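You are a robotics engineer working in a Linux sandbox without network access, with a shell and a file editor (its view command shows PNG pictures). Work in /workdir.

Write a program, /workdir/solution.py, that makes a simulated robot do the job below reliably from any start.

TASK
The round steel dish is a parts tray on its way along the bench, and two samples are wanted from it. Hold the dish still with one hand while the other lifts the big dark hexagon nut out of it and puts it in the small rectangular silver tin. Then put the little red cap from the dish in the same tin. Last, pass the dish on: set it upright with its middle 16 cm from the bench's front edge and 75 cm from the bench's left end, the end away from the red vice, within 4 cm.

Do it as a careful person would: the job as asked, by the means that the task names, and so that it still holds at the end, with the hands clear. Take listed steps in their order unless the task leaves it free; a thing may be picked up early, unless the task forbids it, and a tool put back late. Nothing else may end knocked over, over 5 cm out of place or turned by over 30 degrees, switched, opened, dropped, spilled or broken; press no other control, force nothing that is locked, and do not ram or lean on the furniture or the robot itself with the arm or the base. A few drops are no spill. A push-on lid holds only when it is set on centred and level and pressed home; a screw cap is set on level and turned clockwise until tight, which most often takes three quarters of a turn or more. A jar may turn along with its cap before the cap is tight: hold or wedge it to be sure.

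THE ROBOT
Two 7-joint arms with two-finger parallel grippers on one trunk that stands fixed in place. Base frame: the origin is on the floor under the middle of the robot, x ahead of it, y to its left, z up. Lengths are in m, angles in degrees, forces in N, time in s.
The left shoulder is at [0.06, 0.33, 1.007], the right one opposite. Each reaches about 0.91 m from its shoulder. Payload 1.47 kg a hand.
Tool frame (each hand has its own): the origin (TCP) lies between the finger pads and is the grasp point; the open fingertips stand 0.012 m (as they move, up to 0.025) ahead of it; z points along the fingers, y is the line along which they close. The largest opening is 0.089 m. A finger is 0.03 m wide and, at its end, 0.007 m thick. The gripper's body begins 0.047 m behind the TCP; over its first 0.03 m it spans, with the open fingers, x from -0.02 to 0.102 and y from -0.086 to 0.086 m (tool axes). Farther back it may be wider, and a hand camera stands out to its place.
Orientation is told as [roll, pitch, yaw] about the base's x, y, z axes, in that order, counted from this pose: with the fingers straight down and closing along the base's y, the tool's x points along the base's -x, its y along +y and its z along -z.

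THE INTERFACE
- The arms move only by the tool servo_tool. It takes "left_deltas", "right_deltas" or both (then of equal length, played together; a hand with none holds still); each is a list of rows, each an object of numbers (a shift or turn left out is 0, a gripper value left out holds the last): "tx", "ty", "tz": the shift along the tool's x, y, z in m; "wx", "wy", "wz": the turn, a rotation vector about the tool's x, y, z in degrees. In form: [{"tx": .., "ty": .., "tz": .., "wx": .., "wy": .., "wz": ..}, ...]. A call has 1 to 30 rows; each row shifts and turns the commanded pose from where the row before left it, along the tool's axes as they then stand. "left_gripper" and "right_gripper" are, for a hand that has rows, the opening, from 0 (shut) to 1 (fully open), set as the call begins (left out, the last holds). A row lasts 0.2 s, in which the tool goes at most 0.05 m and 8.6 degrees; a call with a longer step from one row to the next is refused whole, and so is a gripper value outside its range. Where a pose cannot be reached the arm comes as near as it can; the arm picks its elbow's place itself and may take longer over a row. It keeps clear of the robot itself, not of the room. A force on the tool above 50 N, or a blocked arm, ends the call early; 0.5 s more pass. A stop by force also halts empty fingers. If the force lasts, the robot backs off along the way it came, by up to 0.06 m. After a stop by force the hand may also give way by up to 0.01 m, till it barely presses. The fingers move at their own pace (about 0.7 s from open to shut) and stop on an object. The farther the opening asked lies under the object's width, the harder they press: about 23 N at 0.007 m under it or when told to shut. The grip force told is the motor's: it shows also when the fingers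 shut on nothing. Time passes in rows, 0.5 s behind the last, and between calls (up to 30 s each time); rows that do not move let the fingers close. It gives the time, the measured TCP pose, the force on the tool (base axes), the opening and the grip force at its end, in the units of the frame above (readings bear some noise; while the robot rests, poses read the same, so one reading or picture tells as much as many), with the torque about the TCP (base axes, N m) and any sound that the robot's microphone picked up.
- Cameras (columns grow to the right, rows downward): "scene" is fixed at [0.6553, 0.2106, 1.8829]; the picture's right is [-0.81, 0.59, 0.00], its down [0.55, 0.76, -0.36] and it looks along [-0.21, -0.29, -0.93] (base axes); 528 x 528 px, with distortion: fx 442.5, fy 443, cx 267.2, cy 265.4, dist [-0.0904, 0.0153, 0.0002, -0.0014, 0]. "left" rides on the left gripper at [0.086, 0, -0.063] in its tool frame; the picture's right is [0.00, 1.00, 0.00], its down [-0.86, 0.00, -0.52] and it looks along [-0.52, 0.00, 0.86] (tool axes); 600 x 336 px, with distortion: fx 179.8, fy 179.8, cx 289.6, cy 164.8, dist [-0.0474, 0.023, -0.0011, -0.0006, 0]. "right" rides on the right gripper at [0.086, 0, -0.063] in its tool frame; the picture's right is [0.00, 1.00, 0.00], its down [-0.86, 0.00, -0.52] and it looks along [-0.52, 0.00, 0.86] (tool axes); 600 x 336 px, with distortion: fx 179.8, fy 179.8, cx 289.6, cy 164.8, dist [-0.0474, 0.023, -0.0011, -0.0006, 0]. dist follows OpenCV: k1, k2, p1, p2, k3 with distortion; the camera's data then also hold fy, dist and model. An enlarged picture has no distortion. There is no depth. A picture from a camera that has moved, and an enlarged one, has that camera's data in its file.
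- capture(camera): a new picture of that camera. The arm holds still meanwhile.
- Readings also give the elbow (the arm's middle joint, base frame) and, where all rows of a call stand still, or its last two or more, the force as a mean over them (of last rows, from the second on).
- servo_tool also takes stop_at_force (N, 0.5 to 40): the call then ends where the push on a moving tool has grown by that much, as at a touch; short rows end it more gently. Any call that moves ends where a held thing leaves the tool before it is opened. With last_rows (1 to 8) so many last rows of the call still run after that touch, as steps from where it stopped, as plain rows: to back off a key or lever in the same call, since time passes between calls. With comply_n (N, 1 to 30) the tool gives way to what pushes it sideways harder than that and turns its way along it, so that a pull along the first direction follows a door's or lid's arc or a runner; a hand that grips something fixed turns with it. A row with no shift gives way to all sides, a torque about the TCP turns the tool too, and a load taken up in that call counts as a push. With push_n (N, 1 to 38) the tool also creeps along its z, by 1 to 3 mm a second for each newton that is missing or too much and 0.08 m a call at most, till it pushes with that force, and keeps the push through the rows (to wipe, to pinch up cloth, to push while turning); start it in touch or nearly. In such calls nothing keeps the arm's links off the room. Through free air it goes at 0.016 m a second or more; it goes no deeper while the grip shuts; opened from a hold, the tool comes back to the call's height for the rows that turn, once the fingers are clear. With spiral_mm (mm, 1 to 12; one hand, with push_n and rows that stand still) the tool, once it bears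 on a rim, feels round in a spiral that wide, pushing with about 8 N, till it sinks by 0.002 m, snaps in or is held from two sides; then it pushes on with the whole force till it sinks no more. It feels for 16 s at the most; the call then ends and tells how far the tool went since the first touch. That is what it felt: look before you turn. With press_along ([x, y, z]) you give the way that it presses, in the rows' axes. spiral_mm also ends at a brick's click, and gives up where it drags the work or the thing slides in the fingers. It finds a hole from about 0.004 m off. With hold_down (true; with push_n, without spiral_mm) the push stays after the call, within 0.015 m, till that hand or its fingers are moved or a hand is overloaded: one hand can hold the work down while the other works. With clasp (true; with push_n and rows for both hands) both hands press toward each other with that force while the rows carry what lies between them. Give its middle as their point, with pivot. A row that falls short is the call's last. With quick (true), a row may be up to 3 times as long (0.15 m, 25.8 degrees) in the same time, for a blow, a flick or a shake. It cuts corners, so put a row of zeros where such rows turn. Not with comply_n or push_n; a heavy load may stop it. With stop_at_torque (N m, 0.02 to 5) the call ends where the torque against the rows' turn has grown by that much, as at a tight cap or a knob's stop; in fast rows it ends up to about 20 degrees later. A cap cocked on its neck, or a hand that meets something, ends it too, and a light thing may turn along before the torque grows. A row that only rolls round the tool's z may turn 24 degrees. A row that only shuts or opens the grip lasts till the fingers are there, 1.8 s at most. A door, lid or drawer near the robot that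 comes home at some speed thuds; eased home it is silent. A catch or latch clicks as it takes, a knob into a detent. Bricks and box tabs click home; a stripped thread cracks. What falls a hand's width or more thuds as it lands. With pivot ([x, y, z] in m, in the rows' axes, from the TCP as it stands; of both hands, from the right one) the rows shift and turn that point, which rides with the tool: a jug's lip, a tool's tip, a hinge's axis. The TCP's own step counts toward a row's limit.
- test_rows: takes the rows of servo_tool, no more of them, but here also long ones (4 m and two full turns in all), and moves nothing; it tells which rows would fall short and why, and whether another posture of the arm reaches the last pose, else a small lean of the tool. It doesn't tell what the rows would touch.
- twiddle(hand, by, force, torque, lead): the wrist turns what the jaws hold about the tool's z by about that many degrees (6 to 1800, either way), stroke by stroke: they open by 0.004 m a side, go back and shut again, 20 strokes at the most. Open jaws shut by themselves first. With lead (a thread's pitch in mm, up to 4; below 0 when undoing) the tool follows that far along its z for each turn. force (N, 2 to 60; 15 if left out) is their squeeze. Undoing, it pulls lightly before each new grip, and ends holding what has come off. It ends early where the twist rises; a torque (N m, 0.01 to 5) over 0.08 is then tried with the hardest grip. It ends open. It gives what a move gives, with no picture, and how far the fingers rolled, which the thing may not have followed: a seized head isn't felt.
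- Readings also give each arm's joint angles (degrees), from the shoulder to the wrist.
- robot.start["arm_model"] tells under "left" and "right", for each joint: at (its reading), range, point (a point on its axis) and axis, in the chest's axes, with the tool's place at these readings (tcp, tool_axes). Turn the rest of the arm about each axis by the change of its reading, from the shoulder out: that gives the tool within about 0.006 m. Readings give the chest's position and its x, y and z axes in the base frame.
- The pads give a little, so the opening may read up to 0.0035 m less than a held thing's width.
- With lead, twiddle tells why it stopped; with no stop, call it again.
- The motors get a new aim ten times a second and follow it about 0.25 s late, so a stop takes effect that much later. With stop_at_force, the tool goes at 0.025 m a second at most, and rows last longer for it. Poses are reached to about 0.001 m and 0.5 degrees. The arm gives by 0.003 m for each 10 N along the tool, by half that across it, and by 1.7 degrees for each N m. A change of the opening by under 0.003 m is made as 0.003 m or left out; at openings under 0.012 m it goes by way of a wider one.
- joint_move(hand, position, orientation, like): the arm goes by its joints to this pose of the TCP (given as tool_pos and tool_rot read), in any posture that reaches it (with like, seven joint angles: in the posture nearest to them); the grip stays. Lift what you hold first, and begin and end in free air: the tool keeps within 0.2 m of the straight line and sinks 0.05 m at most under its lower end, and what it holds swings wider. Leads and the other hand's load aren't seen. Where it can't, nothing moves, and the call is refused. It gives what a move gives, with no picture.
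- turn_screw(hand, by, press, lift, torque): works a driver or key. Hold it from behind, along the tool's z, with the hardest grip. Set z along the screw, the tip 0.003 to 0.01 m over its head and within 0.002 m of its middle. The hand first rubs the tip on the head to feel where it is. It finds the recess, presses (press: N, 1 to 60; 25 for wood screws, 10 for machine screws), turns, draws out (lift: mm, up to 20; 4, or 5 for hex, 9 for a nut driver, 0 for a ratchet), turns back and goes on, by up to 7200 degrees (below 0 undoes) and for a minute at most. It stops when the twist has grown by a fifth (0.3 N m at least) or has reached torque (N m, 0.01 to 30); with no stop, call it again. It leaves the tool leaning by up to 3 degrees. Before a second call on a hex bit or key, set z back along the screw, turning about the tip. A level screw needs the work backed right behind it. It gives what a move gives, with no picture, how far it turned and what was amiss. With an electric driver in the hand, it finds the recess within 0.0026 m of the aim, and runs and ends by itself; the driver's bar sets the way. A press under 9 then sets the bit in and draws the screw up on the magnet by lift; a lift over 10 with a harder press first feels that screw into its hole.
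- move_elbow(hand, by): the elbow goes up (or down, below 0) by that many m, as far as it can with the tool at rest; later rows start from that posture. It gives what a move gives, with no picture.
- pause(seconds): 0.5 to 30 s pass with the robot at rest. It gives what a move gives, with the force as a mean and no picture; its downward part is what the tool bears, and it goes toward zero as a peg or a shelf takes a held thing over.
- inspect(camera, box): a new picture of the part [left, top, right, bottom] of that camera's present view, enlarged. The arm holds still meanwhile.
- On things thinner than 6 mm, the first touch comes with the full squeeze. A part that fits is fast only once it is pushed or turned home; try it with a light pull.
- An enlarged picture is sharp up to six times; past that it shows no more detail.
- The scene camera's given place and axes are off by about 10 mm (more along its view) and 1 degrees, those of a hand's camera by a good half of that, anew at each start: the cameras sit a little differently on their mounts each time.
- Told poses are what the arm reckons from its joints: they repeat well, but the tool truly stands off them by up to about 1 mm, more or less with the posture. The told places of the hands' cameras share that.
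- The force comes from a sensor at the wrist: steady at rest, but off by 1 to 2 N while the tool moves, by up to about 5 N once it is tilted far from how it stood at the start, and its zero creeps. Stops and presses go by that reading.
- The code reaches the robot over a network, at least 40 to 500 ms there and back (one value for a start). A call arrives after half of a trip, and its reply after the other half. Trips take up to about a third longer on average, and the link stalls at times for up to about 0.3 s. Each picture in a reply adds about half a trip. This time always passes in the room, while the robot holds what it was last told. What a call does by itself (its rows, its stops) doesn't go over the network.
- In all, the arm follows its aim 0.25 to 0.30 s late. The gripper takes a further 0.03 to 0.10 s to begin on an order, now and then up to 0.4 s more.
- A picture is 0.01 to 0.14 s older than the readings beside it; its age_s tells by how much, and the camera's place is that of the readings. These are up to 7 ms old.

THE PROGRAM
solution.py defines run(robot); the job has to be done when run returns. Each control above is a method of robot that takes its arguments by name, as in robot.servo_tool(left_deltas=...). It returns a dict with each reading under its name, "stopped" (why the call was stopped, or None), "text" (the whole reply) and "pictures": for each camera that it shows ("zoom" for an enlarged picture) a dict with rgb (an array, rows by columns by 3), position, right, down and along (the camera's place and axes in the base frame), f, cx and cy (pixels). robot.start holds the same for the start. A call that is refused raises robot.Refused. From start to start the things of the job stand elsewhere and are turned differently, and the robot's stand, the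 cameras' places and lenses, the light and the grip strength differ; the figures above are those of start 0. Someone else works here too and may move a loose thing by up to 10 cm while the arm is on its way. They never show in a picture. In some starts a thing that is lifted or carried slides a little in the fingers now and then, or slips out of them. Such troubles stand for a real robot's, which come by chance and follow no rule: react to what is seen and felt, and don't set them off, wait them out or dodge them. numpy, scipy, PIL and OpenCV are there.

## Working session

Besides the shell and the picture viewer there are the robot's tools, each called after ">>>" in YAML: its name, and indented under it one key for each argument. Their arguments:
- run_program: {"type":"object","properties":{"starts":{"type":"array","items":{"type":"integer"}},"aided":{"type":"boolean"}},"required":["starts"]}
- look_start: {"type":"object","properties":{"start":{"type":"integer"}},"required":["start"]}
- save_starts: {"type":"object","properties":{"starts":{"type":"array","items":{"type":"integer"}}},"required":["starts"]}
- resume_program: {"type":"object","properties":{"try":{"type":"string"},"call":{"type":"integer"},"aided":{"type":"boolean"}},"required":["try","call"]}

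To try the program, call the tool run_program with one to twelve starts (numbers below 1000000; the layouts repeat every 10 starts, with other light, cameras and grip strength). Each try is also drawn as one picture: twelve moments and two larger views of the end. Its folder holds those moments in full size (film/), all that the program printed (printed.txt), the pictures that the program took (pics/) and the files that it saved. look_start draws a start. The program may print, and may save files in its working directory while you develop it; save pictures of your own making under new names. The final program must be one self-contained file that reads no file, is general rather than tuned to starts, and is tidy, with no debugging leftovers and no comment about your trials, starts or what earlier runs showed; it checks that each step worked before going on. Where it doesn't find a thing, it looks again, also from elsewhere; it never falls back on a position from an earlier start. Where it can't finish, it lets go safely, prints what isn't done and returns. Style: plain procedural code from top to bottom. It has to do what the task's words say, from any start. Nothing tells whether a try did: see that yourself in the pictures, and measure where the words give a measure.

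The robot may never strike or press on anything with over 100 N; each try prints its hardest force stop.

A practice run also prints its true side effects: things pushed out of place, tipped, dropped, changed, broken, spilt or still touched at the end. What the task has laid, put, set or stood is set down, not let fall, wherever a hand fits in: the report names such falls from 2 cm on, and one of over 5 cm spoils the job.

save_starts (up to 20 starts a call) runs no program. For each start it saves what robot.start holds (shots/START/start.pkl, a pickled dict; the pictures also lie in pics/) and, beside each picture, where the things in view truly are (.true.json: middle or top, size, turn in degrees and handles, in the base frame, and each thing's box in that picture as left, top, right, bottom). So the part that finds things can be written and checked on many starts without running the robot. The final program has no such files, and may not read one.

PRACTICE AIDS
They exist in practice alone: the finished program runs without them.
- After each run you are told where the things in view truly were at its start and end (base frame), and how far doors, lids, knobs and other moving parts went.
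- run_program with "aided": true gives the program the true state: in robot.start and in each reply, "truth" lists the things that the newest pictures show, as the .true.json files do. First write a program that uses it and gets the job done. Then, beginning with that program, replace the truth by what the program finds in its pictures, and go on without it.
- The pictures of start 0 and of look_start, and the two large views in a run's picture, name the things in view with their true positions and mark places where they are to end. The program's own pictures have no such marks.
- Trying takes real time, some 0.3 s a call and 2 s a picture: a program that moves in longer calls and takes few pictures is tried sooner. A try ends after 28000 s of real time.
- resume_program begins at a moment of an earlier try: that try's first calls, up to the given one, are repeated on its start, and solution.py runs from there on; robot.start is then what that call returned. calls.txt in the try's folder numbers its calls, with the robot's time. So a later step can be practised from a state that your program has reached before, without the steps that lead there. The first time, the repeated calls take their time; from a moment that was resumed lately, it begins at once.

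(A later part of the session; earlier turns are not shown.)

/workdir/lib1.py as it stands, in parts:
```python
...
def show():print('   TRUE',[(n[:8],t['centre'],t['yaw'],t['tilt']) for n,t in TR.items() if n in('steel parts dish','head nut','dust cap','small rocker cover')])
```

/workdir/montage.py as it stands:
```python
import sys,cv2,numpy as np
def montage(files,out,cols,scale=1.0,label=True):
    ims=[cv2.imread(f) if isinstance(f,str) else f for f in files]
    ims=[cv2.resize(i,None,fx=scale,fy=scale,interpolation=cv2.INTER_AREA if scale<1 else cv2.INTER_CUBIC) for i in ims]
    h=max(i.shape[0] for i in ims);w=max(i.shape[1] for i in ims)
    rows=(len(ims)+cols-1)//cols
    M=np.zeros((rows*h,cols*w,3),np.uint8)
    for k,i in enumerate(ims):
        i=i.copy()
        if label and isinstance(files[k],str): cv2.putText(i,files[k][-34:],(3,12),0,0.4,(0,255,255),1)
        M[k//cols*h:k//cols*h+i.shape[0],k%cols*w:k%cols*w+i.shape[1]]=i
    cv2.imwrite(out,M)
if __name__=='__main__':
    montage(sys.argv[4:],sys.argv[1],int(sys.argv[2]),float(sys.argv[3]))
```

```bash
cd /workdir; cat > p1_head.py <<'E'
"""Take the nut and the red cap from the steel dish into the tin, then pass the dish on.

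The hand cameras are first calibrated on the bench top, and the bench's height, front edge
and left end are measured. Things are found by their outlines in pictures that are redrawn
as plan views. The left hand holds the dish by its wall, the right hand moves the samples.
Lengths are in m and angles in degrees, in the base frame unless said otherwise.
"""
import itertools

import cv2
import numpy as np
from scipy.optimize import least_squares
from scipy.spatial import cKDTree
from scipy.spatial.distance import cdist
from scipy.spatial.transform import Rotation

# Where the dish is to go.
FROM_FRONT_EDGE, FROM_LEFT_END = 0.16, 0.75

# The things; heights count from the surface that each stands on.
DISH_RADIUS, DISH_HEIGHT = 0.0745, 0.042
DISH_FLOOR_RADIUS, DISH_FLOOR, DISH_FLARE = 0.061, 0.014, 20.0
TIN_HALF, TIN_CORNER, TIN_HEIGHT, TIN_FLOOR = np.array([0.0525, 0.04]), 0.012, 0.04, 0.004
NUT_WIDTH, NUT_HEIGHT, NUT_BORE = 0.03, 0.02, 0.0095
CAP_WIDTH, CAP_HEIGHT = 0.015, 0.013

# The robot.
HANDS = ("left", "right")
SIDE = {"left": 1, "right": -1}
SHOULDER = {"left": np.array([0.06, 0.33, 1.007]), "right": np.array([0.06, -0.33, 1.007])}
ARM_LENGTH, WRIST_BACK, WRIST_ASIDE = 0.645, 0.247, 0.076
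FULL_OPENING, FINGER_TIP, FINGER_HALF = 0.089, 0.0245, 0.015
CAMERA = np.array([0.086, 0.0, -0.063])
SIGHT = np.array([-0.309, 0.0, 0.951])  # a line of sight clear of the fingers, tool axes
FINGERS_DOWN = np.diag([-1.0, 1.0, -1.0])
UP = np.array([0.0, 0.0, 1.0])


# ---------------------------------------------------------------- geometry

def wrap(angle):
    return (angle + 180.0) % 360.0 - 180.0


def toward(azimuth):
    """The level unit vector (or vectors) of an azimuth."""
    a = np.radians(azimuth)
    return np.stack([np.cos(a), np.sin(a), np.zeros_like(a)], axis=-1)


def azimuth_of(vector):
    return float(np.degrees(np.arctan2(vector[1], vector[0])))


def about_z(angle):
    return np.column_stack([toward(angle), toward(angle + 90.0), UP])


def at_height(point, z):
    return np.array([point[0], point[1], z])


def apart(a, b):
    """The distance between two points in plan."""
    return float(np.hypot(a[0] - b[0], a[1] - b[1]))


def circle(radius):
    """An outline: points and their outward normals."""
    normals = toward(np.arange(0.0, 360.0, 3.0))
    return radius * normals, normals


def hexagon(width):
    sides = np.repeat(np.arange(0.0, 360.0, 60.0), 20)
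    along = np.tile(np.linspace(-0.25, 0.25, 20), 6)[:, None]
    return width * (toward(sides) / 2 + along * toward(sides + 90.0)), toward(sides)


def rounded_box(half, corner):
    points, normals = [], []
    for side in range(4):
        ahead, aside = half[side % 2] - corner, half[1 - side % 2] - corner
        run = [(s, 0.0) for s in np.arange(-aside, aside, 0.002)]
        for s, bend in run + [(aside, a) for a in np.arange(0.0, 90.0, 10.0)]:
            normals.append(toward(90.0 * side + bend))
            points.append(about_z(90.0 * side) @ [ahead, s, 0.0] + corner * normals[-1])
    return np.array(points), np.array(normals)


E
cat > p2_vision.py <<'E'
# ---------------------------------------------------------------- pictures

def camera_frame(view, mount=None):
    """The camera's place and axes, corrected by the shift and turn of its mount."""
    mount = view["mount"] if mount is None else mount
    axes = np.column_stack([view["right"], view["down"], view["along"]])
    return (np.asarray(view["position"]) + axes @ mount[:3],
            axes @ Rotation.from_rotvec(mount[3:]).as_matrix())


def project(view, points):
    """The columns and rows at which points show."""
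    place, axes = camera_frame(view)
    local = (points - place) @ axes
    depth = np.maximum(local[..., 2], 1e-3)
    x, y = np.clip(local[..., 0] / depth, -4, 4), np.clip(local[..., 1] / depth, -4, 4)
    k1, k2, p1, p2, k3 = view.get("dist", np.zeros(5))
    r2 = x * x + y * y
    radial = 1 + r2 * (k1 + r2 * (k2 + r2 * k3))
    u = x * radial + 2 * p1 * x * y + p2 * (r2 + 2 * x * x)
    v = y * radial + 2 * p2 * x * y + p1 * (r2 + 2 * y * y)
    return view["cx"] + view["f"] * u, view["cy"] + view.get("fy", view["f"]) * v


def level_grid(middle, half_x, half_y, step, turn=0.0):
    """Points on a level plane; the first index runs along x, the second along y."""
    xs, ys = (step * np.arange(-round(h / step), round(h / step) + 1) for h in (half_x, half_y))
    return middle + xs[:, None, None] * toward(turn) + ys[None, :, None] * toward(turn + 90.0)


def plan_view(view, grid):
    """The picture redrawn on a grid, and which of the grid's points it covers."""
    u, v = (c.astype(np.float32) for c in project(view, grid))
    rgb = np.asarray(view["rgb"], np.float32)
    seen = (u > 2) & (u < rgb.shape[1] - 3) & (v > 2) & (v < rgb.shape[0] - 3)
    return cv2.remap(rgb, u, v, cv2.INTER_LINEAR, borderMode=cv2.BORDER_REPLICATE), seen


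def blur(image, sigma):
    return cv2.GaussianBlur(image, (0, 0), sigma)


def shade(rgb):
    """Brightness on a log scale, so that contrasts don't depend on the light."""
    return np.log(rgb.mean(axis=-1) + 12.0)


def texture(view, grid):
    """The fine pattern of a surface, without its shading and glare."""
    rgb, seen = plan_view(view, grid)
    fine = blur(shade(rgb), 1.0) - blur(shade(rgb), 3.5)
    return (fine / np.sqrt(blur(fine * fine, 6.0) + 2e-5) * seen).astype(np.float32), seen


# ---------------------------------------------------------------- the bench

def bench_height(pairs):
    """The height at which the two views of each pair show the same pattern."""
    heights = np.arange(0.70, 1.08, 0.004)
    scores = np.zeros(len(heights))
    for (first, second), (i, z) in itertools.product(pairs, enumerate(heights)):
        middle = (np.asarray(first["position"]) + second["position"]) / 2 + [0.06, 0.0, 0.0]
        grid = level_grid(at_height(middle, z), 0.11, 0.2, 0.002)
        a, b = texture(first, grid)[0], texture(second, grid)[0]
        scores[i] += cv2.matchTemplate(a, b[2:-2], cv2.TM_CCORR_NORMED).max()
    return float(heights[scores.argmax()])


def shared_spots(first, second, grid, play):
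    """Pairs of grid points at which two views show the same patch of the bench top."""
    (a, seen_a), (b, seen_b) = texture(first, grid), texture(second, grid)
    half, wide, spots = 16, 16 + play, []
    for i, j in itertools.product(*(range(wide, n - wide, 14) for n in a.shape)):
        patch = np.s_[i - half:i + half + 1, j - half:j + half + 1]
        if not (seen_a[patch].all() and seen_b[patch].all()):
            continue
        fit = cv2.matchTemplate(b[i - wide:i + wide + 1, j - wide:j + wide + 1], a[patch],
                                cv2.TM_CCOEFF_NORMED)
        r, c = np.unravel_index(fit.argmax(), fit.shape)
        if fit[r, c] < 0.6 or not (3 <= r < 2 * play - 2 and 3 <= c < 2 * play - 2):
            continue
        around = fit[r - 3:r + 4, c - 3:c + 4].copy()
        around[1:-1, 1:-1] = -1
        if around.max() > 0.75 * fit[r, c]:  # a straight edge fits all along itself
            continue
        di, dj = ((f[0] - f[2]) / (2 * (f[0] - 2 * f[1] + f[2]) - 1e-9)
                  for f in (fit[r - 1:r + 2, c], fit[r, c - 1:c + 2]))
        shift = ((r + di - play) * (grid[1, 0] - grid[0, 0])
                 + (c + dj - play) * (grid[0, 1] - grid[0, 0]))
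        spots.append([grid[i, j], grid[i, j] + shift])
    return np.array(spots)


def fit_mount(views, middle, play):
    """Fit a camera's mount and the bench's height so that all views agree on the bench top.

    Gives the mount, the height and the number of patches that then agree.
    """
    grid = level_grid(middle, 0.18, 0.25, 0.0015)
    links = []
    for pair in itertools.combinations(views, 2):
        spots = shared_spots(*pair, grid, play)
        if len(spots) >= 5:
            frames = [camera_frame(view) for view in pair]
            links.append([(pair[k], (spots[:, k] - frames[k][0]) @ frames[k][1]) for k in (0, 1)])
    if not links:
        return views[0]["mount"], middle[2], 0

    def on_bench(view, rays, guess):
        place, axes = camera_frame(view, guess[:6])
        rays = rays @ axes.T
        return place[:2] + rays[:, :2] * (guess[6] - place[2]) / rays[:, 2:]

    def misses(guess):
        return np.vstack([on_bench(*a, guess) - on_bench(*b, guess) for a, b in links])

    def costs(guess, scale):
        return np.r_[misses(guess).ravel() / scale, guess[:6] / 0.02]

    guess = np.r_[views[0]["mount"], middle[2]]
    for scale, loss in ((0.002, "soft_l1"), (0.001, "cauchy")):
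        guess = least_squares(costs, guess, args=(scale,), loss=loss, x_scale=0.01).x
    return guess[:6], guess[6], int((np.linalg.norm(misses(guess), axis=1) < 0.0015).sum())


def bench_border(views, middle, inward, swing, depth, length):
    """The straight line where the light bench top ends over the dark floor.

    It is sought within depth of middle, with its inward normal within swing of inward.
    Gives a point on the line and that normal's azimuth, or None.
    """
    step, band, best = 0.002, 20, (0.0, None, None)
    for turn in inward + np.arange(-swing, swing + 0.1, 0.5):
        grid = level_grid(middle, depth, length, step, turn)
        votes, counts = 0.0, 0.0
        for view in views:
            rgb, seen = plan_view(view, grid)
            light = blur(np.log(rgb[..., 0] + 12.0), 0.8)
            smooth = cv2.blur(light, (1, band))
            sharp = np.roll(light, -1, axis=0) - np.roll(light, 1, axis=0)
            broad = np.roll(smooth, -band // 2 - 1, axis=0) - np.roll(smooth, band // 2, axis=0)
            vote = np.tanh(np.maximum(sharp, 0) / 0.5) * np.clip(broad / 0.6, 0, 1)
            votes, counts = votes + (vote * seen).sum(axis=1), counts + seen.sum(axis=1)
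        score = (votes / np.maximum(counts, 0.6 * counts.max() + 1))[band:-band]
        if score.max() > best[0]:
            best = (score.max(), grid[band + score.argmax(), grid.shape[1] // 2], float(turn))
    DBG('border', best)
    return best[1:] if best[0] > 0.2 else None


E
cat > t_common.py <<'E'
import pickle,glob,sys,time
LAST={}
def DBG(k,*a):LAST[k]=a
exec(open('p1_head.py').read());exec(open('p2_vision.py').read())
import os
if os.path.exists('p3_things.py'):exec(open('p3_things.py').read())
np.set_printoptions(suppress=True,precision=4,linewidth=200)
from montage import montage
E
cat > t1.py <<'E'
exec(open('t_common.py').read())
M={}
for d in sorted(glob.glob('runs/006_*')):
    P=pickle.load(open(d+'/pics.pkl','rb'));mounts={h:np.zeros(6) for h in HANDS}
    for p in P:p['mount']=mounts[p['cam']]
    top=P[0]['TR']['workbench front edge']['top']
    t=time.time()
    ov={h:[p for p in P if p['cam']==h and p['tag']=='ov'] for h in HANDS}
    z=bench_height(list(ov.values()))
    pt,turn=bench_border(ov['left']+ov['right'],np.array([0.55,0,z]),0,15,0.3,0.6)
    print(d,round(z,3),pt,turn,round(time.time()-t,1))
    zs=[]
    for h in HANDS:
        V=[p for p in P if p['cam']==h and p['tag'] in('ov','cal')];zz=z
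        for play in(20,8):
            m,zz,n=fit_mount(V,at_height(pt+[0.13,SIDE[h]*0.3,0],zz),play);mounts[h][:]=m
        print('   ',h,np.round(m[:3]*1000,1),np.round(np.degrees(m[3:]),2),round(zz,4),n,round(time.time()-t,1));zs.append(zz)
    z=np.mean(zs)
    e=[p for p in P if p['tag']=='end']
    pt,turn=bench_border(ov['left']+ov['right']+e,at_height(pt+[0,0.2,0],z),turn,2,0.08,0.6);s=LAST['border'][0][0]
    pe,_=bench_border(e,pt+[0.06,0.75,0],turn-90,0,0.3,0.045)
    print('    edge',round(pt[0]-top[0]+0.125,4),turn,round(s,2),'end',round(pe[1]-top[1],4),round(LAST['border'][0][0],2))
    M[d]=(mounts,z)
pickle.dump(M,open('mounts.pkl','wb'))
E
python3 t1.py
```

```text
runs/006_start0 0.928 [ 0.524  -0.0002  0.928 ] 0.5 4.0
    left [ 1.3 -4.6 -3.4] [-0.55  0.05  0.06] 0.929 1616 6.0
    right [4.5 2.7 4.7] [-0.47 -0.11  0.24] 0.9291 1351 8.0
    edge 0.002 0.0 0.67 end 0.9378 0.8
runs/006_start2 0.924 [0.426 0.    0.924] 0.0 4.0
    left [ 1.9  2.9 -7.2] [0.01 0.1  0.21] 0.9297 1010 6.0
    right [-0.4  2.1 -6.7] [-0.35 -0.02 -0.76] 0.9294 1119 8.0
    edge 0.002 0.0 0.62 end 0.936 0.8
runs/006_start4 0.936 [0.518 0.    0.936] 0.0 3.9
    left [-0.2 -0.8 11.1] [ 0.54 -0.02  0.01] 0.9293 1491 5.9
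    right [1.7 0.5 5. ] [0.27 0.4  0.32] 0.9292 1270 7.8
    edge 0.002 0.0 0.67 end 0.936 0.78
runs/006_start6 0.924 [0.436 0.    0.924] 0.0 4.1
    left [ -5.5   4.8 -14.5] [-0.6   0.21  0.19] 0.9294 1381 6.2
    right [5.4 5.2 7.2] [-0.14 -0.07  0.38] 0.9291 974 8.1
    edge 0.002 0.0 0.64 end 0.936 0.8
runs/006_start7 0.92 [0.516 0.    0.92 ] 0.0 4.2
    left [ 4.3 -2.4 -1.5] [ 0.58  0.24 -0.05] 0.9292 1552 6.2
    right [  4.6  -4.2 -14.8] [-0.05 -0.62 -0.25] 0.928 973 8.4
    edge 0.002 0.0 0.68 end 0.936 0.82
runs/006_start8 0.936 [ 0.43   -0.0021  0.936 ] 1.0 4.2
    left [ 5.   3.9 10.9] [ 0.22  0.27 -0.64] 0.9292 1195 6.2
    right [ 2.4  3.2 -3. ] [-0.66  0.25  0.55] 0.9292 1195 7.9
    edge 0.002 0.0 0.65 end 0.9379 0.75
```

```bash
cd /workdir; cat > p3_things.py <<'E'
# ---------------------------------------------------------------- the things

def edge_field(views, grid, faint):
    """How the edges run on a grid, as doubled angles; strong edges count like clear ones."""
    field, count = 0.0, 0.0
    for view in views:
        rgb, seen = plan_view(view, grid)
        light = blur(shade(rgb), 0.8)
        gx, gy = np.gradient(light)
        parts = blur(np.dstack([gx * gx - gy * gy, 2 * gx * gy, gx * gx + gy * gy]), 0.7)
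        field = field + parts[..., :2] / (parts[..., 2:] + faint ** 2) * seen[..., None]
        count = count + seen[..., None]
    return (field / np.maximum(count, 1)).astype(np.float32)


def match_outline(views, middle, spread, step, outline, turns, faint=0.02, allowed=None):
    """Where a level outline fits the views best, at middle's height and within spread (x, y).

    Gives the place, the turn and a score from 0 to 1.
    """
    half = int(np.linalg.norm(outline[0], axis=1).max() / step) + 2
    grid = level_grid(middle, spread[0] + half * step, spread[1] + half * step, step)
    field, places = edge_field(views, grid, faint), grid[half:-half, half:-half]
    best = (middle, 0.0, 0.0)
    for turn in turns:
        points, normals = (part @ about_z(turn).T for part in outline)
        nx, ny = normals[:, 0], normals[:, 1]
        stencil = np.zeros((2 * half + 1, 2 * half + 1, 2), np.float32)
        cells = np.round(points[:, :2] / step).astype(int) + half
        np.add.at(stencil, tuple(cells.T), np.c_[nx * nx - ny * ny, 2 * nx * ny] / len(points))
        score = cv2.matchTemplate(field, stencil, cv2.TM_CCORR)
        if allowed is not None:
            score = score * allowed(places)
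        if score.max() > best[2]:
            best = (places.reshape(-1, 3)[score.argmax()], float(turn), float(score.max()))
    return best


def redness(rgb):
    return (rgb[..., 0] - rgb[..., 1]) / (rgb[..., 0] + rgb[..., 1] + 20.0)


def match_red_spot(views, middle, spread, step, allowed=None):
    """Where a red spot of the cap's size is, with no red around it: place, turn and score."""
    grid = level_grid(middle, spread[0] + 0.02, spread[1] + 0.02, step)
    radii = np.linalg.norm(level_grid(np.zeros(3), 0.02, 0.02, step), axis=-1)
    disc, ring = radii < CAP_WIDTH / 2, (radii > 0.011) & (radii < 0.02)
    stencil = (disc / disc.sum() - ring / ring.sum()).astype(np.float32)
    score = np.zeros(grid.shape[:2])
    for view in views:
        rgb, seen = plan_view(view, grid)
        red = np.clip((redness(rgb) - 0.13) / 0.12, 0, 1) * seen
        score = np.maximum(score, cv2.filter2D(red.astype(np.float32), -1, stencil))
    if allowed is not None:
        score = score * allowed(grid)
    return grid.reshape(-1, 3)[score.argmax()], 0.0, float(score.max())


E
cat > t2.py <<'E'
exec(open('t_common.py').read())
M=pickle.load(open('mounts.pkl','rb'))
NAME={'dish':'steel parts dish','nut':'head nut','cap':'dust cap','tin':'small rocker cover'}
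NUT=tuple(np.vstack(x) for x in zip(hexagon(NUT_WIDTH),circle(NUT_BORE)))
out={}
for d,(mounts,z) in M.items():
    P=pickle.load(open(d+'/pics.pkl','rb'))
    for p in P:p['mount']=mounts[p['cam']]
    E=P[0]['TR']['workbench front edge']['top'][0]-0.125
    def test(key,n,V,step,wide=False):
        t=V[-1]['TR'][NAME[n]];c=at_height(t['centre'],t['foot_top_z'][1]-0.001)
        mid,sp=(at_height([E+0.18,-0.1],c[2]),(0.17,0.7)) if wide else (c,(0.05,0.05))
        if n=='dish':r=match_outline(V,mid,sp,step,circle(DISH_RADIUS),[0]);per=None
        if n=='tin':r=match_outline(V,mid,sp,step,rounded_box(TIN_HALF-0.001,TIN_CORNER),np.arange(0,180,4 if wide else 2));per=180
        if n=='nut':r=match_outline(V,mid,sp,step,NUT,np.arange(0,60,3),faint=0.01);per=60
        if n=='cap':r=match_red_spot(V,mid-UP*0.005,sp,step);per=None
        e=(r[0]-c)*1000;a=((r[1]-t['yaw']-90+per/2)%per-per/2) if per else 0
        allowed=lambda g:np.linalg.norm((g-c)[...,:2],axis=-1)>(0.015)
        if n=='dish':r2=match_outline(V,mid,sp,step,circle(DISH_RADIUS),[0],allowed=allowed)
        if n=='tin':r2=match_outline(V,mid,sp,step,rounded_box(TIN_HALF-0.001,TIN_CORNER),np.arange(0,180,4),allowed=allowed)
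        if n=='nut':r2=match_outline(V,mid,sp,step,NUT,np.arange(0,60,3),faint=0.01,allowed=allowed)
        if n=='cap':r2=match_red_spot(V,mid-UP*0.005,sp,step,allowed=allowed)
        out.setdefault(key+' '+n,[]).append('%4.1f %4.1f %2.0f %.2f/%.2f'%(e[0],e[1],a,r[2],r2[2]))
    G=lambda tag,i=0:[[p for p in P if p['tag']==tag][i]]
    ov=[p for p in P if p['tag']=='ov']
    for n in('dish','tin','cap'):test('ov',n,ov,0.002,True)
    test('raw','tin',G('tin'),0.001);test('zoom','tin',G('tinz'),0.001);test('over','tin',G('overtin'),0.001);test('done','tin',G('done'),0.001)
    test('raw','dish',G('dish'),0.001);test('zoom','dish',G('dishz'),0.001);test('hover','dish',G('hover'),0.001);test('pinched','dish',G('pinched'),0.001);test('overnut','dish',G('overnut'),0.001);test('carried','dish',G('carried'),0.001)
    for tag in('dish','dishz','nutz','overnut','znut','donez'):test(tag,'nut',G(tag),0.0005)
    for tag in('dish','dishz','overcap','zcap'):test(tag,'cap',G(tag),0.0005)
    test('donez','cap',G('donez',1),0.0005)
for k,v in out.items():print('%-13s'%k,'|'.join(v))
E
time python3 t2.py
```

```text
ov dish       -0.0 -2.0  0 0.72/0.34| 0.0 -2.0  0 0.66/0.38|-0.0 -2.0  0 0.75/0.37| 2.0 -2.0  0 0.69/0.36|-0.0 -2.0  0 0.71/0.37| 0.0 -4.0  0 0.67/0.39
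ov tin         2.0  1.0  2 0.87/0.53| 2.0  5.0  0 0.80/0.57|-2.0 -2.0  1 0.75/0.53| 0.0  2.0  2 0.85/0.58|-1.0  5.0  2 0.86/0.67|-1.0  5.0  1 0.85/0.61
ov cap         1.0 -2.0  0 0.96/0.23|-1.0  2.0  0 0.98/0.37|-1.0 -4.0  0 0.94/0.34| 1.0 -0.0  0 0.96/0.13| 1.0 -4.0  0 0.95/0.33|-1.0  2.0  0 0.98/0.37
raw tin        2.0  0.0  0 0.89/0.59| 1.0 -1.0  0 0.90/0.59| 0.0  0.0 -1 0.87/0.62| 0.0 -2.0  0 0.93/0.59| 0.0  1.0  0 0.92/0.60| 0.0  0.0 -1 0.91/0.57
zoom tin       1.0 -1.0  0 0.92/0.56| 0.0 -1.0  0 0.95/0.63|-1.0  0.0  1 0.93/0.63|-1.0 -2.0  0 0.95/0.57|-1.0  1.0  0 0.92/0.62|-1.0  0.0 -1 0.95/0.55
over tin      -1.0  0.0 -2 0.72/0.48|-2.0  0.0 -2 0.64/0.46| 0.0  1.0 -1 0.63/0.44|-3.0 -2.0  0 0.62/0.49|-1.0  0.0  2 0.65/0.47| 0.0  0.0 -1 0.62/0.46
done tin       2.0  0.0  0 0.90/0.58| 1.0 -1.0  0 0.90/0.57| 0.0 -1.0 -1 0.87/0.59| 0.0 -2.0  0 0.93/0.61| 0.0  1.0  0 0.92/0.61| 0.0  0.0 -1 0.91/0.57
raw dish       1.0 -2.0  0 0.83/0.39| 0.0 -1.0  0 0.86/0.41|-1.0 -1.0  0 0.86/0.38| 1.0 -3.0  0 0.83/0.39|-2.0  0.0  0 0.84/0.37| 0.0 -1.0  0 0.87/0.40
zoom dish      0.0 -2.0  0 0.76/0.42|-1.0 -1.0  0 0.90/0.42|-2.0 -1.0  0 0.84/0.41| 0.0 -3.0  0 0.74/0.40|-2.0  0.0  0 0.89/0.41|-1.0 -1.0  0 0.79/0.41
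hover dish     0.0  0.0  0 0.52/0.33|-1.0 -4.0  0 0.59/0.32|-2.0 -4.0  0 0.59/0.31| 0.0 -2.0  0 0.57/0.36|-1.0 -3.0  0 0.53/0.32|-2.0 -4.0  0 0.60/0.32
pinched dish   0.0 -2.0  0 0.56/0.38| 1.0  1.0  0 0.61/0.35|-1.0 -4.0  0 0.55/0.32| 0.0 -2.0  0 0.55/0.37| 2.0  0.0  0 0.60/0.42| 0.0  2.0  0 0.57/0.38
overnut dish   0.0 -1.0  0 0.49/0.36| 0.0  0.0  0 0.50/0.29| 0.0 -1.0  0 0.46/0.36| 2.0 -3.0  0 0.52/0.32| 0.0  1.0  0 0.49/0.28|-2.0 -1.0  0 0.47/0.32
carried dish   0.0  2.0  0 0.63/0.45| 1.0 -1.0  0 0.59/0.42|-1.0  1.0  0 0.60/0.44| 2.0 -1.0  0 0.64/0.38|-1.0 -1.0  0 0.68/0.44|-1.0  1.0  0 0.61/0.41
dish nut       1.0  0.0  3 0.73/0.49| 0.5  0.0  3 0.70/0.42|-2.0  0.0  0 0.71/0.46| 1.0 -2.0  6 0.69/0.50|-1.0  1.0  0 0.74/0.42| 0.5  0.0  3 0.76/0.44
dishz nut      0.5 -0.5  3 0.77/0.45|-1.0 -0.5  0 0.77/0.47|-0.5  0.0  0 0.73/0.45| 1.0 -2.0  0 0.78/0.45|-1.5  0.5  0 0.81/0.43| 0.5 -0.5  0 0.78/0.45
nutz nut       0.5 -0.5  0 0.80/0.44| 0.5  0.0  0 0.79/0.46|-0.5  0.0  3 0.75/0.45| 0.5 -2.0  0 0.80/0.44|-1.5  0.5  0 0.83/0.43| 0.5 -0.5  0 0.77/0.46
overnut nut   -0.5 -0.5 -9 0.57/0.44|-1.0  0.0  0 0.67/0.45|-2.0  0.0 -3 0.52/0.44| 0.0 -1.5  0 0.65/0.45|-1.0  0.5 -4 0.68/0.39|-1.0  0.5 -1 0.66/0.45
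znut nut      -0.5 -1.0 -3 0.77/0.36|-0.5 -0.5  0 0.77/0.37|-1.5 -0.5  0 0.83/0.40| 0.5 -2.5  0 0.85/0.29|-0.5  0.0 -1 0.78/0.36|-1.0  0.0 -1 0.76/0.30
donez nut     -1.5 -1.0 -2 0.79/0.37| 0.5  0.0  0 0.85/0.35|-1.0  0.0  1 0.86/0.41| 0.5 -2.5  2 0.79/0.42|-1.5  2.0  0 0.84/0.38| 1.0  0.5  2 0.78/0.35
dish cap       0.0  1.0  0 1.00/0.18| 0.5  1.0  0 1.00/0.03|-0.5  0.0  0 1.00/0.09| 1.0 -1.0  0 1.00/0.00|-1.5  1.0  0 1.00/0.09| 0.0  0.5  0 1.00/0.08
dishz cap      0.5 -0.5  0 1.00/0.33| 0.0 -0.5  0 1.00/0.29|-1.0  0.5  0 1.00/0.30| 0.5 -1.5  0 1.00/0.16|-2.0  1.0  0 1.00/0.23| 0.0  0.0  0 1.00/0.21
overcap cap    0.0  1.0  0 0.99/0.00|-0.5 -2.5  0 0.97/0.00|-0.5 -2.0  0 0.99/0.00| 2.0 -2.5  0 0.99/0.00|-0.5  1.0  0 0.99/0.01| 0.0  0.0  0 1.00/0.00
zcap cap      -1.0 -1.0  0 0.94/0.20|-1.5 -2.5  0 0.80/0.03|-2.0 -2.0  0 0.85/0.08| 1.5 -2.5  0 0.96/0.21|-1.5 -0.5  0 0.93/0.16|-1.0 -1.0  0 0.95/0.15
donez cap     -70.0 -70.0  0 0.00/0.00| 0.0 -0.5  0 0.94/0.01|-1.0  0.0  0 0.99/0.10|-1.0 -2.0  0 0.99/0.00|-2.0  0.5  0 0.93/0.04| 0.0  0.0  0 1.00/0.00
real	0m28.280s
user	0m27.763s
sys	0m0.734s
```

```bash
cd /workdir; python3 - <<'E'
s=open('p1_head.py').read()
s+='''def joined(*outlines):
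    return tuple(np.vstack(parts) for parts in zip(*outlines))


# How each thing can stand: its outline at the height "level", the turn after which it looks
# the same, its width between the fingers, and the least score at which it counts as seen.
STANCES = {
    "dish": [dict(outline=circle(DISH_RADIUS), level=DISH_HEIGHT, period=1, least=0.6)],
    "tin": [dict(outline=rounded_box(TIN_HALF - 0.001, TIN_CORNER), level=TIN_HEIGHT,
                 period=180, least=0.72)],
    "nut": [dict(outline=joined(hexagon(NUT_WIDTH), circle(NUT_BORE)), level=NUT_HEIGHT,
                 period=60, width=NUT_WIDTH, least=0.6),
            dict(outline=joined(rounded_box([NUT_HEIGHT / 2, NUT_WIDTH * 0.577], 0.0),
                                rounded_box([NUT_HEIGHT / 2, NUT_WIDTH * 0.3], 0.0)),
                 level=NUT_WIDTH * 0.75, period=180, width=NUT_HEIGHT, least=0.62)],
    "cap": [dict(outline=circle(CAP_WIDTH / 2), level=CAP_HEIGHT * 0.6, period=15,
                 width=CAP_WIDTH, least=0.65)],
}


# ---------------------------------------------------------------- the hands' shape and reach

def attitude(azimuth, lean=0.0, tip=0.0):
    """Tool axes with the camera's side toward azimuth, raised by lean and tipped sideways."""
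    turn = Rotation.from_euler("ZXY", [azimuth + 180.0, tip, lean], degrees=True)
    return turn.as_matrix() @ FINGERS_DOWN


def heading(hand, place):
    return azimuth_of(place - SHOULDER[hand])


def attitude_angles(hand, pose):
    """Azimuth, lean and tip of a pose, the azimuth counted within the wrist's one turn."""
    turn, tip, lean = Rotation.from_matrix(pose[1] @ FINGERS_DOWN).as_euler("ZXY", degrees=True)
    ahead = heading(hand, pose[0])
    return np.array([ahead + wrap(turn - 180.0 - ahead), lean, tip])


def shifted(pose, by):
    return pose[0] + by, pose[1]


def between(hand, start, end, steps):
    """The poses on the straight way from start to end, both included."""
    first, last = attitude_angles(hand, start), attitude_angles(hand, end)
    return [(start[0] + (end[0] - start[0]) * t, attitude(*(first + (last - first) * t)))
            for t in np.linspace(0.0, 1.0, steps + 1)]


def hand_balls(pose, opening):
    """The hand as balls, the camera's last: their centres and radii."""
    balls = []
    for s in (-1, 1):
        balls += [[x, s * (opening / 2 + 0.0035), z, 0.004] for x in (-0.0115, 0.0, 0.0115)
                  for z in (0.021, 0.013, 0.005, -0.003, -0.011)]
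        balls += [[x, s * (opening / 2 + 0.007), z, 0.006] for x in (-0.004, 0.004)
                  for z in (0.008, -0.002, -0.012)]
        balls += [[0, s * (0.012 + opening * 0.5), -0.024, 0.013],
                  [0, s * (0.026 + opening * 0.44), -0.032 - opening * 0.15, 0.014],
                  [0, s * (0.040 + opening * 0.38), -0.040 - opening * 0.3, 0.015]]
    for z, radius in ((-0.067, 0.026), (-0.09, 0.03), (-0.115, 0.034), (-0.14, 0.038)):
        balls += [[0, s * (0.056 - radius), z, radius] for s in (-1, 0, 1)]
    balls += [[0, 0, z, 0.046] for z in (-0.18, -0.22, -0.26)]
    balls += [[-0.042, 0, -0.1, 0.028], [0.06, 0, -0.105, 0.012], [0.09, 0, -0.076, 0.022]]
    balls = np.array(balls)
    return pose[0] + balls[:, :3] @ pose[1].T, balls[:, 3]


def hands_gap(one, other):
    return float((cdist(one[0], other[0]) - one[1][:, None] - other[1]).min())


def spare_reach(hand, pose):
    """How much farther the arm could stretch; below zero also where the wrist's turn ends."""
    x, y, z = pose[1].T @ (SHOULDER[hand] - pose[0]) + [0.0, 0.0, WRIST_BACK]
    if abs(azimuth_of((x, y))) < 30.0:
        return -1.0
    return float(ARM_LENGTH - np.hypot(np.hypot(x, y) - WRIST_ASIDE, z))


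'''
s=s.replace('''        run = [(s, 0.0) for s in np.arange(-aside, aside, 0.002)]
        for s, bend in run + [(aside, a) for a in np.arange(0.0, 90.0, 10.0)]:''','''        straight = [(s, 0.0) for s in np.arange(0.001 - aside, aside, 0.002)]
        bent = [(aside, a) for a in np.linspace(0.0, 90.0, round(corner / 0.0013))]
        for s, bend in straight + bent:''')
open('p1_head.py','w').write(s)

s=open('p2_vision.py').read()
s=s.replace('''def level_grid(''','''def unhidden(view, hands):
    """A mask of the pixels that show neither hand nor the picture's border."""
    mask = np.zeros(view["rgb"].shape[:2], np.uint8)
    mask[3:-3, 3:-3] = 1
    place, axes = camera_frame(view)
    ring = toward(np.arange(0.0, 360.0, 30.0))[:, :2]
    for centres, radii in hands:
        for centre, radius in zip(centres, radii + 0.003):
            if (centre - place) @ axes[:, 2] > radius / 2:
                across = np.linalg.svd((centre - place)[None])[2][1:]
                rim = np.column_stack(project(view, centre + 1.1 * radius * ring @ across))
                cv2.fillConvexPoly(mask, cv2.convexHull(rim.clip(-9000, 9000).astype(np.int32)), 0)
    return mask


def level_grid(''')
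s=s.replace('''    seen = (u > 2) & (u < rgb.shape[1] - 3) & (v > 2) & (v < rgb.shape[0] - 3)
''','''    seen = cv2.remap(view["mask"], u, v, cv2.INTER_NEAREST) > 0
''').replace("points it covers","points it shows")
open('p2_vision.py','w').write(s)

s=open('p3_things.py').read()
s=s.replace('''    return (field / np.maximum(count, 1)).astype(np.float32)''','''    return (field / np.maximum(count, 1)).astype(np.float32), (count > 0).astype(np.float32)''')
s=s.replace('''"""How the edges run on a grid, as doubled angles; strong edges count like clear ones."""''','''"""How the edges run on a grid (as doubled angles, nearly unweighted), and where it is seen."""''')
s=s.replace("faint=0.02, allowed=None","faint, allowed").replace(", allowed=None",", allowed")
s=s.replace('''    field, places = edge_field(views, grid, faint), grid[half:-half, half:-half]
''','''    field, seen = edge_field(views, grid, faint)
    places = grid[half:-half, half:-half]
    possible = allowed(places)
''')
s=s.replace('''        score = cv2.matchTemplate(field, stencil, cv2.TM_CCORR)
        if allowed is not None:
            score = score * allowed(places)
''','''        share = cv2.matchTemplate(seen, np.linalg.norm(stencil, axis=2), cv2.TM_CCORR)
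        score = cv2.matchTemplate(field, stencil, cv2.TM_CCORR) / np.maximum(share, 0.7) * possible
''')
s=s.replace('''    if allowed is not None:
        score = score * allowed(grid)
''','''    score = score * allowed(grid)
''')
s+='''def inside(job, vessel, points):
    """Whether points lie, in plan, inside the dish or the tin."""
    offsets = ((points - job[vessel]["foot"]) @ about_z(job[vessel]["turn"]))[..., :2]
    if vessel == "dish":
        return np.linalg.norm(offsets, axis=-1) < DISH_FLOOR_RADIUS + 0.004
    return (np.abs(offsets) < TIN_HALF - 0.004).all(axis=-1)


def over(job, support, points):
    """Whether points lie over a support: a vessel, or the bare front part of the bench."""
    if support in VESSELS:
        return inside(job, support, points)
    depth = (points - job["edge"]) @ toward(job["inward"])
    return (depth > 0.0) & (depth < 0.38)


def recognise(job, views, name, middle, spread, step, leniency=0.0):
    """The thing as the views show it within spread of middle, or None."""
    floors = {"bench": 0.0}
    if name not in VESSELS:
        floors.update(dish=DISH_FLOOR, tin=TIN_FLOOR)
    for stance in STANCES[name]:
        sightings = []
        for support, floor in floors.items():
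            def allowed(points):
                taken = [inside(job, v, points) for v in VESSELS if v in floors and v != support]
                return over(job, support, points) & ~np.any(taken, axis=0)

            centre = at_height(middle, job["bench"] + floor + stance["level"])
            if name == "cap":
                place, turn, score = match_red_spot(views, centre, spread, step, allowed)
            else:
                place, turn, score = match_outline(
                    views, centre, spread, step, stance["outline"],
                    np.arange(0, stance["period"], 3), 0.01 if name == "nut" else 0.02, allowed)
            sightings.append(dict(stance, foot=place - UP * stance["level"], turn=turn,
                                  score=score, support=support))
        best = max(sightings, key=lambda sighting: sighting["score"])
        DBG('see', name, best, leniency)
        if best["score"] > stance["least"] - leniency:
            return best
    return None


def surface_points(name, thing):
    """Points on the upright faces of a thing, which the hands have to keep clear of."""
    rings = []
    for t in np.linspace(0.0, 1.0, 9):
        if name == "dish":
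            radius = DISH_FLOOR_RADIUS + t * (DISH_RADIUS - DISH_FLOOR_RADIUS)
            height = DISH_FLOOR + t * (DISH_HEIGHT - DISH_FLOOR)
            rings += [circle(radius - inset)[0] + UP * height for inset in (0.0, 0.004)]
        elif name == "tin":
            rings += [rounded_box(TIN_HALF - inset, TIN_CORNER - 0.004)[0] + UP * t * TIN_HEIGHT
                      for inset in (0.0, 0.007 - 0.003 * t)]
        else:
            rings.append(thing["outline"][0] + UP * t * max(thing["level"], CAP_HEIGHT))
    return thing["foot"] + np.vstack(rings) @ about_z(thing["turn"]).T


def obstacles(job, leaving_out):
    return cKDTree(np.vstack([surface_points(name, job[name]) for name in STANCES
                              if name != leaving_out and name in job]))


'''
open('p3_things.py','w').write(s)
s=open('p1_head.py').read()
s=s.replace('''CAP_WIDTH, CAP_HEIGHT = 0.015, 0.013
''','''CAP_WIDTH, CAP_HEIGHT = 0.015, 0.013
VESSELS, SAMPLES = ("dish", "tin"), ("nut", "cap")
''').replace('''UP = np.array([0.0, 0.0, 1.0])
''','''UP = np.array([0.0, 0.0, 1.0])

# The way of working.
HOVER = 0.05  # a hand takes its last look this far short of a grasp
TRAVEL_HEIGHT = 0.1  # of the TCP over the bench, when the hand is empty
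CARRY_HEIGHT = DISH_HEIGHT + 0.01  # of a sample's underside over the bench
DISH_LIFT = 0.012
TAKE_PLAY, RELEASE_PLAY, WALL_OPENING = 0.014, 0.007, 0.028
ATTEMPTS = 6
''')
open('p1_head.py','w').write(s)
E
cat > p4_move.py <<'E'
# ---------------------------------------------------------------- moving

def pose_of(job, hand):
    turn = Rotation.from_euler("xyz", job["reading"][hand + "_tool_rot"], degrees=True)
    return np.array(job["reading"][hand + "_tool_pos"], float), turn.as_matrix() @ FINGERS_DOWN


def balls_of(job, hand):
    return hand_balls(pose_of(job, hand), job["reading"][hand + "_width"])


def other(hand):
    return "right" if hand == "left" else "left"


def row(start, end):
    shift = start[1].T @ (end[0] - start[0])
    turn = Rotation.from_matrix(start[1].T @ end[1]).as_rotvec(degrees=True)
    return dict(zip(("tx", "ty", "tz", "wx", "wy", "wz"), map(float, [*shift, *turn])))


def glide(job, targets, pace=0.04, **limits):
    """Move hands straight to their poses, by pace a row. False if the move was stopped."""
    steps = 1
    for hand, end in targets.items():
        start = pose_of(job, hand)
        turn = np.abs(attitude_angles(hand, end) - attitude_angles(hand, start)).sum()
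        steps = max(steps, int(np.linalg.norm(end[0] - start[0]) / pace) + 1, int(turn / 8.0) + 1)
    rows = {}
    for hand, end in targets.items():
        way = between(hand, pose_of(job, hand), end, steps)
        rows[hand + "_deltas"] = [row(a, b) for a, b in zip(way, way[1:] + way[-1:])]
    for first in range(0, steps + 1, 30):
        part = {key: value[first:first + 30] for key, value in rows.items()}
        job["reading"] = job["robot"].servo_tool(**part, **limits)
        if job["reading"]["stopped"]:
            DBG('glide', job, targets)
            return False
    DBG('glide', job, targets)
    return True


def short_of(job, hand, pose):
    return float(np.linalg.norm(pose_of(job, hand)[0] - pose[0]))


def settle(job, hand, pose):
    """Make up what is missing to a pose. True if the hand is then there."""
    for tolerance in (0.002, 0.003, 0.005):
        turn = Rotation.from_matrix(pose_of(job, hand)[1].T @ pose[1]).magnitude()
        if short_of(job, hand, pose) < tolerance and np.degrees(turn) < 2.0:
            return True
        glide(job, {hand: pose}, pace=0.02)
    return False


def way_round(job, hand, start, end):
    """The stations from start to end, stepping aside to turn where the other hand is near."""
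    blocker, opening = balls_of(job, other(hand)), job["reading"][hand + "_width"]

    def gap(poses):
        return min(hands_gap(hand_balls(pose, opening), blocker) for pose in poses)

    wanted = min(0.03, gap([start, end]) - 0.004)
    for aside in (0.0, 0.06, 0.12, 0.18):
        step = np.array([-0.3, SIDE[hand], 0.0]) * aside
        stations = [shifted(pose, step) for pose in (start, end) if aside and gap([pose]) < 0.12]
        stations.append(end)
        if all(gap(between(hand, a, b, 12)) >= wanted for a, b in zip([start] + stations, stations)):
            break
    return stations


def travel(job, hand, pose):
    """Take an empty hand to a pose, over the things on the bench. True if it got there."""
    start, end = (shifted(p, UP * max(0.0, job["bench"] + TRAVEL_HEIGHT - p[0][2]))
                  for p in (pose_of(job, hand), pose))
    for station in [start] + way_round(job, hand, start, end) + [pose]:
        turned = not np.allclose(pose_of(job, hand)[1], station[1], atol=0.03)
        if (turned or short_of(job, hand, station) > 0.008) and not glide(job, {hand: station}):
            return False
    return settle(job, hand, pose)


def set_fingers(job, hand, opening):
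    job["reading"] = job["robot"].servo_tool(**{
        hand + "_deltas": [{"tx": 0.0}] * 4, hand + "_gripper": float(opening / FULL_OPENING)})


def is_gripping(job, hand):
    """Whether the fingers press on something."""
    reading = job["reading"]
    return reading[hand + "_width"] > 0.002 and reading[hand + "_gripper_force"] > 5.0


def park(job, hand):
    """Take a hand up and back to its own side, clear of everything."""
    place = np.array([0.42, 0.3 * SIDE[hand], job["bench"] + 0.2])
    travel(job, hand, (place, attitude(0.0, 20.0)))


# ---------------------------------------------------------------- choosing poses

def sight_pose(target, distance, azimuth, lean):
    """The pose from which the hand's camera has the target in free view at that distance."""
    axes = attitude(azimuth, lean)
    return target - axes @ (CAMERA + SIGHT * distance), axes


def grip_pose(point, azimuth, lean, tip=0.0):
    """The pose that brings the fingertips' lower corners down to either side of a point."""
    axes, slant = attitude(azimuth, lean, tip), np.sin(np.radians(lean))
    rise = (FINGER_HALF - 0.012 * abs(slant)) * abs(slant)
    down = attitude(azimuth, 0.0, tip)[:, 2]
    return point - axes @ [-0.012 * slant, 0.0, FINGER_TIP] - down * rise, axes


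def shortfall(value, least, ample):
    """A cost that is nil where a margin is ample, 1 where it just does, and endless below."""
    return np.inf if value < least else (max(0.0, ample - value) / (ample - least)) ** 2


def cheapest_first(options):
    return sorted((o for o in options if np.isfinite(o["cost"])), key=lambda o: o["cost"])


def sample_grasps(job, name):
    """The right hand's ways to take a sample and to get it into the tin at the same lean."""
    thing, tin, options = job[name], job["tin"]["foot"], []
    tree = obstacles(job, name)
    for lean in range(-30, 46, 5):
        at_tin = max(spare_reach("right", grip_pose(tin + UP * CARRY_HEIGHT, azimuth, lean))
                     for azimuth in heading("right", tin) + np.array([35.0, 130.0]))
        for turn, play in itertools.product(range(90, 450, thing["period"]), (TAKE_PLAY, 0.008)):
            azimuth, opening = thing["turn"] + turn, thing["width"] + play
            pose = grip_pose(thing["foot"] + UP * 0.0025, azimuth, lean)
            centres, radii = hand_balls(pose, opening)
            swept = (np.vstack([centres + UP * z for z in np.linspace(0.0, HOVER, 4)]),
                     np.tile(radii, 4))
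            cost = (shortfall((tree.query(swept[0])[0] - swept[1]).min(), -0.002, 0.005)
                    + shortfall(spare_reach("right", shifted(pose, UP * HOVER)), 0.005, 0.045)
                    + shortfall(at_tin, 0.0, 0.04) + 0.3 * (play < TAKE_PLAY)
                    + ((lean - 5) / 50) ** 2 + (wrap(azimuth - heading("right", pose[0])) / 300) ** 2)
            options.append(dict(cost=cost, pose=pose, opening=opening, swept=swept))
    return cheapest_first(options)


def wall_grasps(job):
    """The left hand's ways to take the dish by its flared wall."""
    dish, options = job["dish"]["foot"], []
    tree = obstacles(job, "dish")
    for bearing, side, lean in itertools.product(range(50, 201, 10), (-1, 1), (-15, 0, 15, 30)):
        azimuth, tip = bearing - 90.0 * side, DISH_FLARE * side
        back = -attitude(azimuth, 0.0, tip)[:, 2]
        rim = dish + toward(bearing) * (DISH_RADIUS - 0.002) + UP * DISH_HEIGHT
        pose = grip_pose(rim - back * 0.022, azimuth, lean, tip)
        centres, radii = hand_balls(pose, WALL_OPENING)
        cost = (shortfall((tree.query(centres)[0] - radii).min(), -0.002, 0.006)
                + shortfall(spare_reach("left", shifted(pose, back * HOVER)), 0.003, 0.05)
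                + shortfall(spare_reach("left", pose), 0.003, 0.05)
                + (lean / 50) ** 2 + (wrap(azimuth - heading("left", pose[0])) / 300) ** 2)
        options.append(dict(cost=cost, pose=pose, back=back, balls=hand_balls(pose, 0.006)))
    return cheapest_first(options)


def beside(grasps, balls):
    """Those of the grasps that leave room for the other hand, with its nearness in their cost."""
    return cheapest_first(
        dict(grasp, cost=grasp["cost"] + shortfall(hands_gap(grasp["swept"], balls), 0.006, 0.026))
        for grasp in grasps)


def holding_grasp(job):
    """The hold on the dish that best leaves the nut free for the other hand, or None."""
    takes, pairs = sample_grasps(job, "nut")[:60], []
    for hold in wall_grasps(job)[:60]:
        pairs += [dict(hold, cost=hold["cost"] + take["cost"])
                  for take in beside(takes, hold["balls"])[:1]]
    return min(pairs, key=lambda pair: pair["cost"], default=None)


def place_in_tin(job, name, taken):
    """Where to set down a sample that was taken in that pose: the hand's pose and its foot."""
    thing, tin, options = job[name], job["tin"], []
    tree = obstacles(job, name)
    azimuth, lean, _ = attitude_angles("right", taken)
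    body = surface_points(name, thing)[::13]
    centres, radii = hand_balls(taken, thing["width"] + RELEASE_PLAY)
    centres, radii = np.vstack([centres, body]) - thing["foot"], np.r_[radii, np.zeros(len(body))]
    spots = level_grid(tin["foot"] + UP * TIN_FLOOR, 0.032, 0.02, 0.004, tin["turn"]).reshape(-1, 3)
    # The nut goes toward one end, to leave room for the cap.
    room = np.abs((spots - tin["foot"]) @ toward(tin["turn"])) * (20.0 if name == "nut" else 0.0)
    for swing in range(-140, 141, 10):
        turned = heading("right", tin["foot"]) + swing
        turn = about_z(turned - azimuth)
        gaps = (tree.query(spots[:, None] + centres @ turn.T, distance_upper_bound=0.06)[0] - radii)
        costs = [3 * shortfall(gap, -0.006, 0.011) for gap in gaps.min(axis=1)] - room
        foot = spots[costs.argmin()]
        pose = foot + turn @ (taken[0] - thing["foot"]), attitude(turned, lean)
        cost = (costs.min() + (swing / 300) ** 2
                + shortfall(spare_reach("right", shifted(pose, UP * CARRY_HEIGHT)), -0.005, 0.035))
        options.append(dict(cost=cost, pose=pose, foot=foot, gap=gaps.min(axis=1)[costs.argmin()]))
    best = min(options, key=lambda option: option["cost"])
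    DBG('place', name, best)
    return best["pose"], best["foot"]


E
cat > p5_job.py <<'E'
# ---------------------------------------------------------------- looking

def as_view(job, hand, picture):
    view = dict(picture, mount=job["mounts"][hand])
    view["mask"] = unhidden(view, [balls_of(job, h) for h in HANDS])
    return view


def take_view(job, hand):
    return as_view(job, hand, job["robot"].capture(camera=hand)["pictures"][hand])


def enlarge(job, hand, view, point, radius):
    """A sharper view of the surroundings of a point, if the view has them."""
    u, v = project(view, point + circle(radius)[0])
    rows, columns = view["mask"].shape
    box = [int(np.clip(value, 0, size)) for value, size in
           ((u.min(), columns), (v.min(), rows), (u.max(), columns), (v.max(), rows))]
    if min(box[2] - box[0], box[3] - box[1]) < 20:
        return view
    return as_view(job, hand, job["robot"].inspect(camera=hand, box=box)["pictures"]["zoom"])


def look_at(job, hand, point, distance=0.2, swing=0.0):
    """Bring a hand's camera over a point, turned by about swing, and take a view."""
    target, options = at_height(point, job["bench"] + DISH_HEIGHT), []
    blocker, opening = balls_of(job, other(hand)), job["reading"][hand + "_width"]
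    ahead = heading(hand, target)
    for turn, lean, nearer in itertools.product(range(-90, 91, 30), (15, 25, 35, 45),
                                                np.arange(0.0, 0.5, 0.04)):
        pose = sight_pose(target - toward(ahead) * nearer, distance, ahead + turn, lean)
        cost = (shortfall(spare_reach(hand, pose), 0.01, 0.05)
                + shortfall(hands_gap(hand_balls(pose, opening), blocker), 0.02, 0.05)
                + ((turn - swing) / 120) ** 2 + ((lean - 25) / 50) ** 2 + nearer * 5)
        options.append(dict(cost=cost, pose=pose))
    for option in cheapest_first(options)[:1]:
        travel(job, hand, option["pose"])
    return take_view(job, hand)


def note(job, name, thing):
    """Keep where a thing is now; what lay in a vessel has moved along with it."""
    if name in job:
        shift = thing["foot"] - job[name]["foot"]
        for sample in SAMPLES:
            if sample in job and job[sample]["support"] == name:
                job[sample] = dict(job[sample], foot=job[sample]["foot"] + shift)
    job[name] = thing


def spot(job, hand, view, name, near):
    """Make out a thing near a point in the hand's present view. True if it is there."""
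    if name == "nut":
        thing = None
        for roughly in (False, True):
            if roughly:
                guess = recognise(job, [view], name, near, (0.13, 0.13), 0.001, leniency=0.15)
                if guess is None:
                    break
                near = guess["foot"]
            close = enlarge(job, hand, view, near + UP * NUT_HEIGHT, 0.055)
            thing = recognise(job, [close], name, near, (0.04, 0.04), 0.0005)
            if thing:
                break
    else:
        thing = recognise(job, [view], name, near, (0.13, 0.13), 0.001)
    if thing:
        note(job, name, thing)
    return thing is not None


def find(job, hand, name, near=None):
    """Find a thing: first where it is expected, then from several places along the bench."""
    def look_closely(point, swing):
        view = look_at(job, hand, point, swing=swing)
        for vessel in VESSELS:
            if name in SAMPLES and apart(job[vessel]["foot"], point) < 0.15:
                spot(job, hand, view, vessel, job[vessel]["foot"])
        return spot(job, hand, view, name, point)

    if near is not None and any(look_closely(near, swing) for swing in (0.0, 60.0)):
        return
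    along = toward(job["inward"] + 90.0)
    stations = [job["edge"] + toward(job["inward"]) * 0.13
                + along * (y * SIDE[hand] - job["edge"] @ along) for y in (-0.12, 0.1, 0.32, 0.55)]
    first = pose_of(job, hand)[0] if near is None else near
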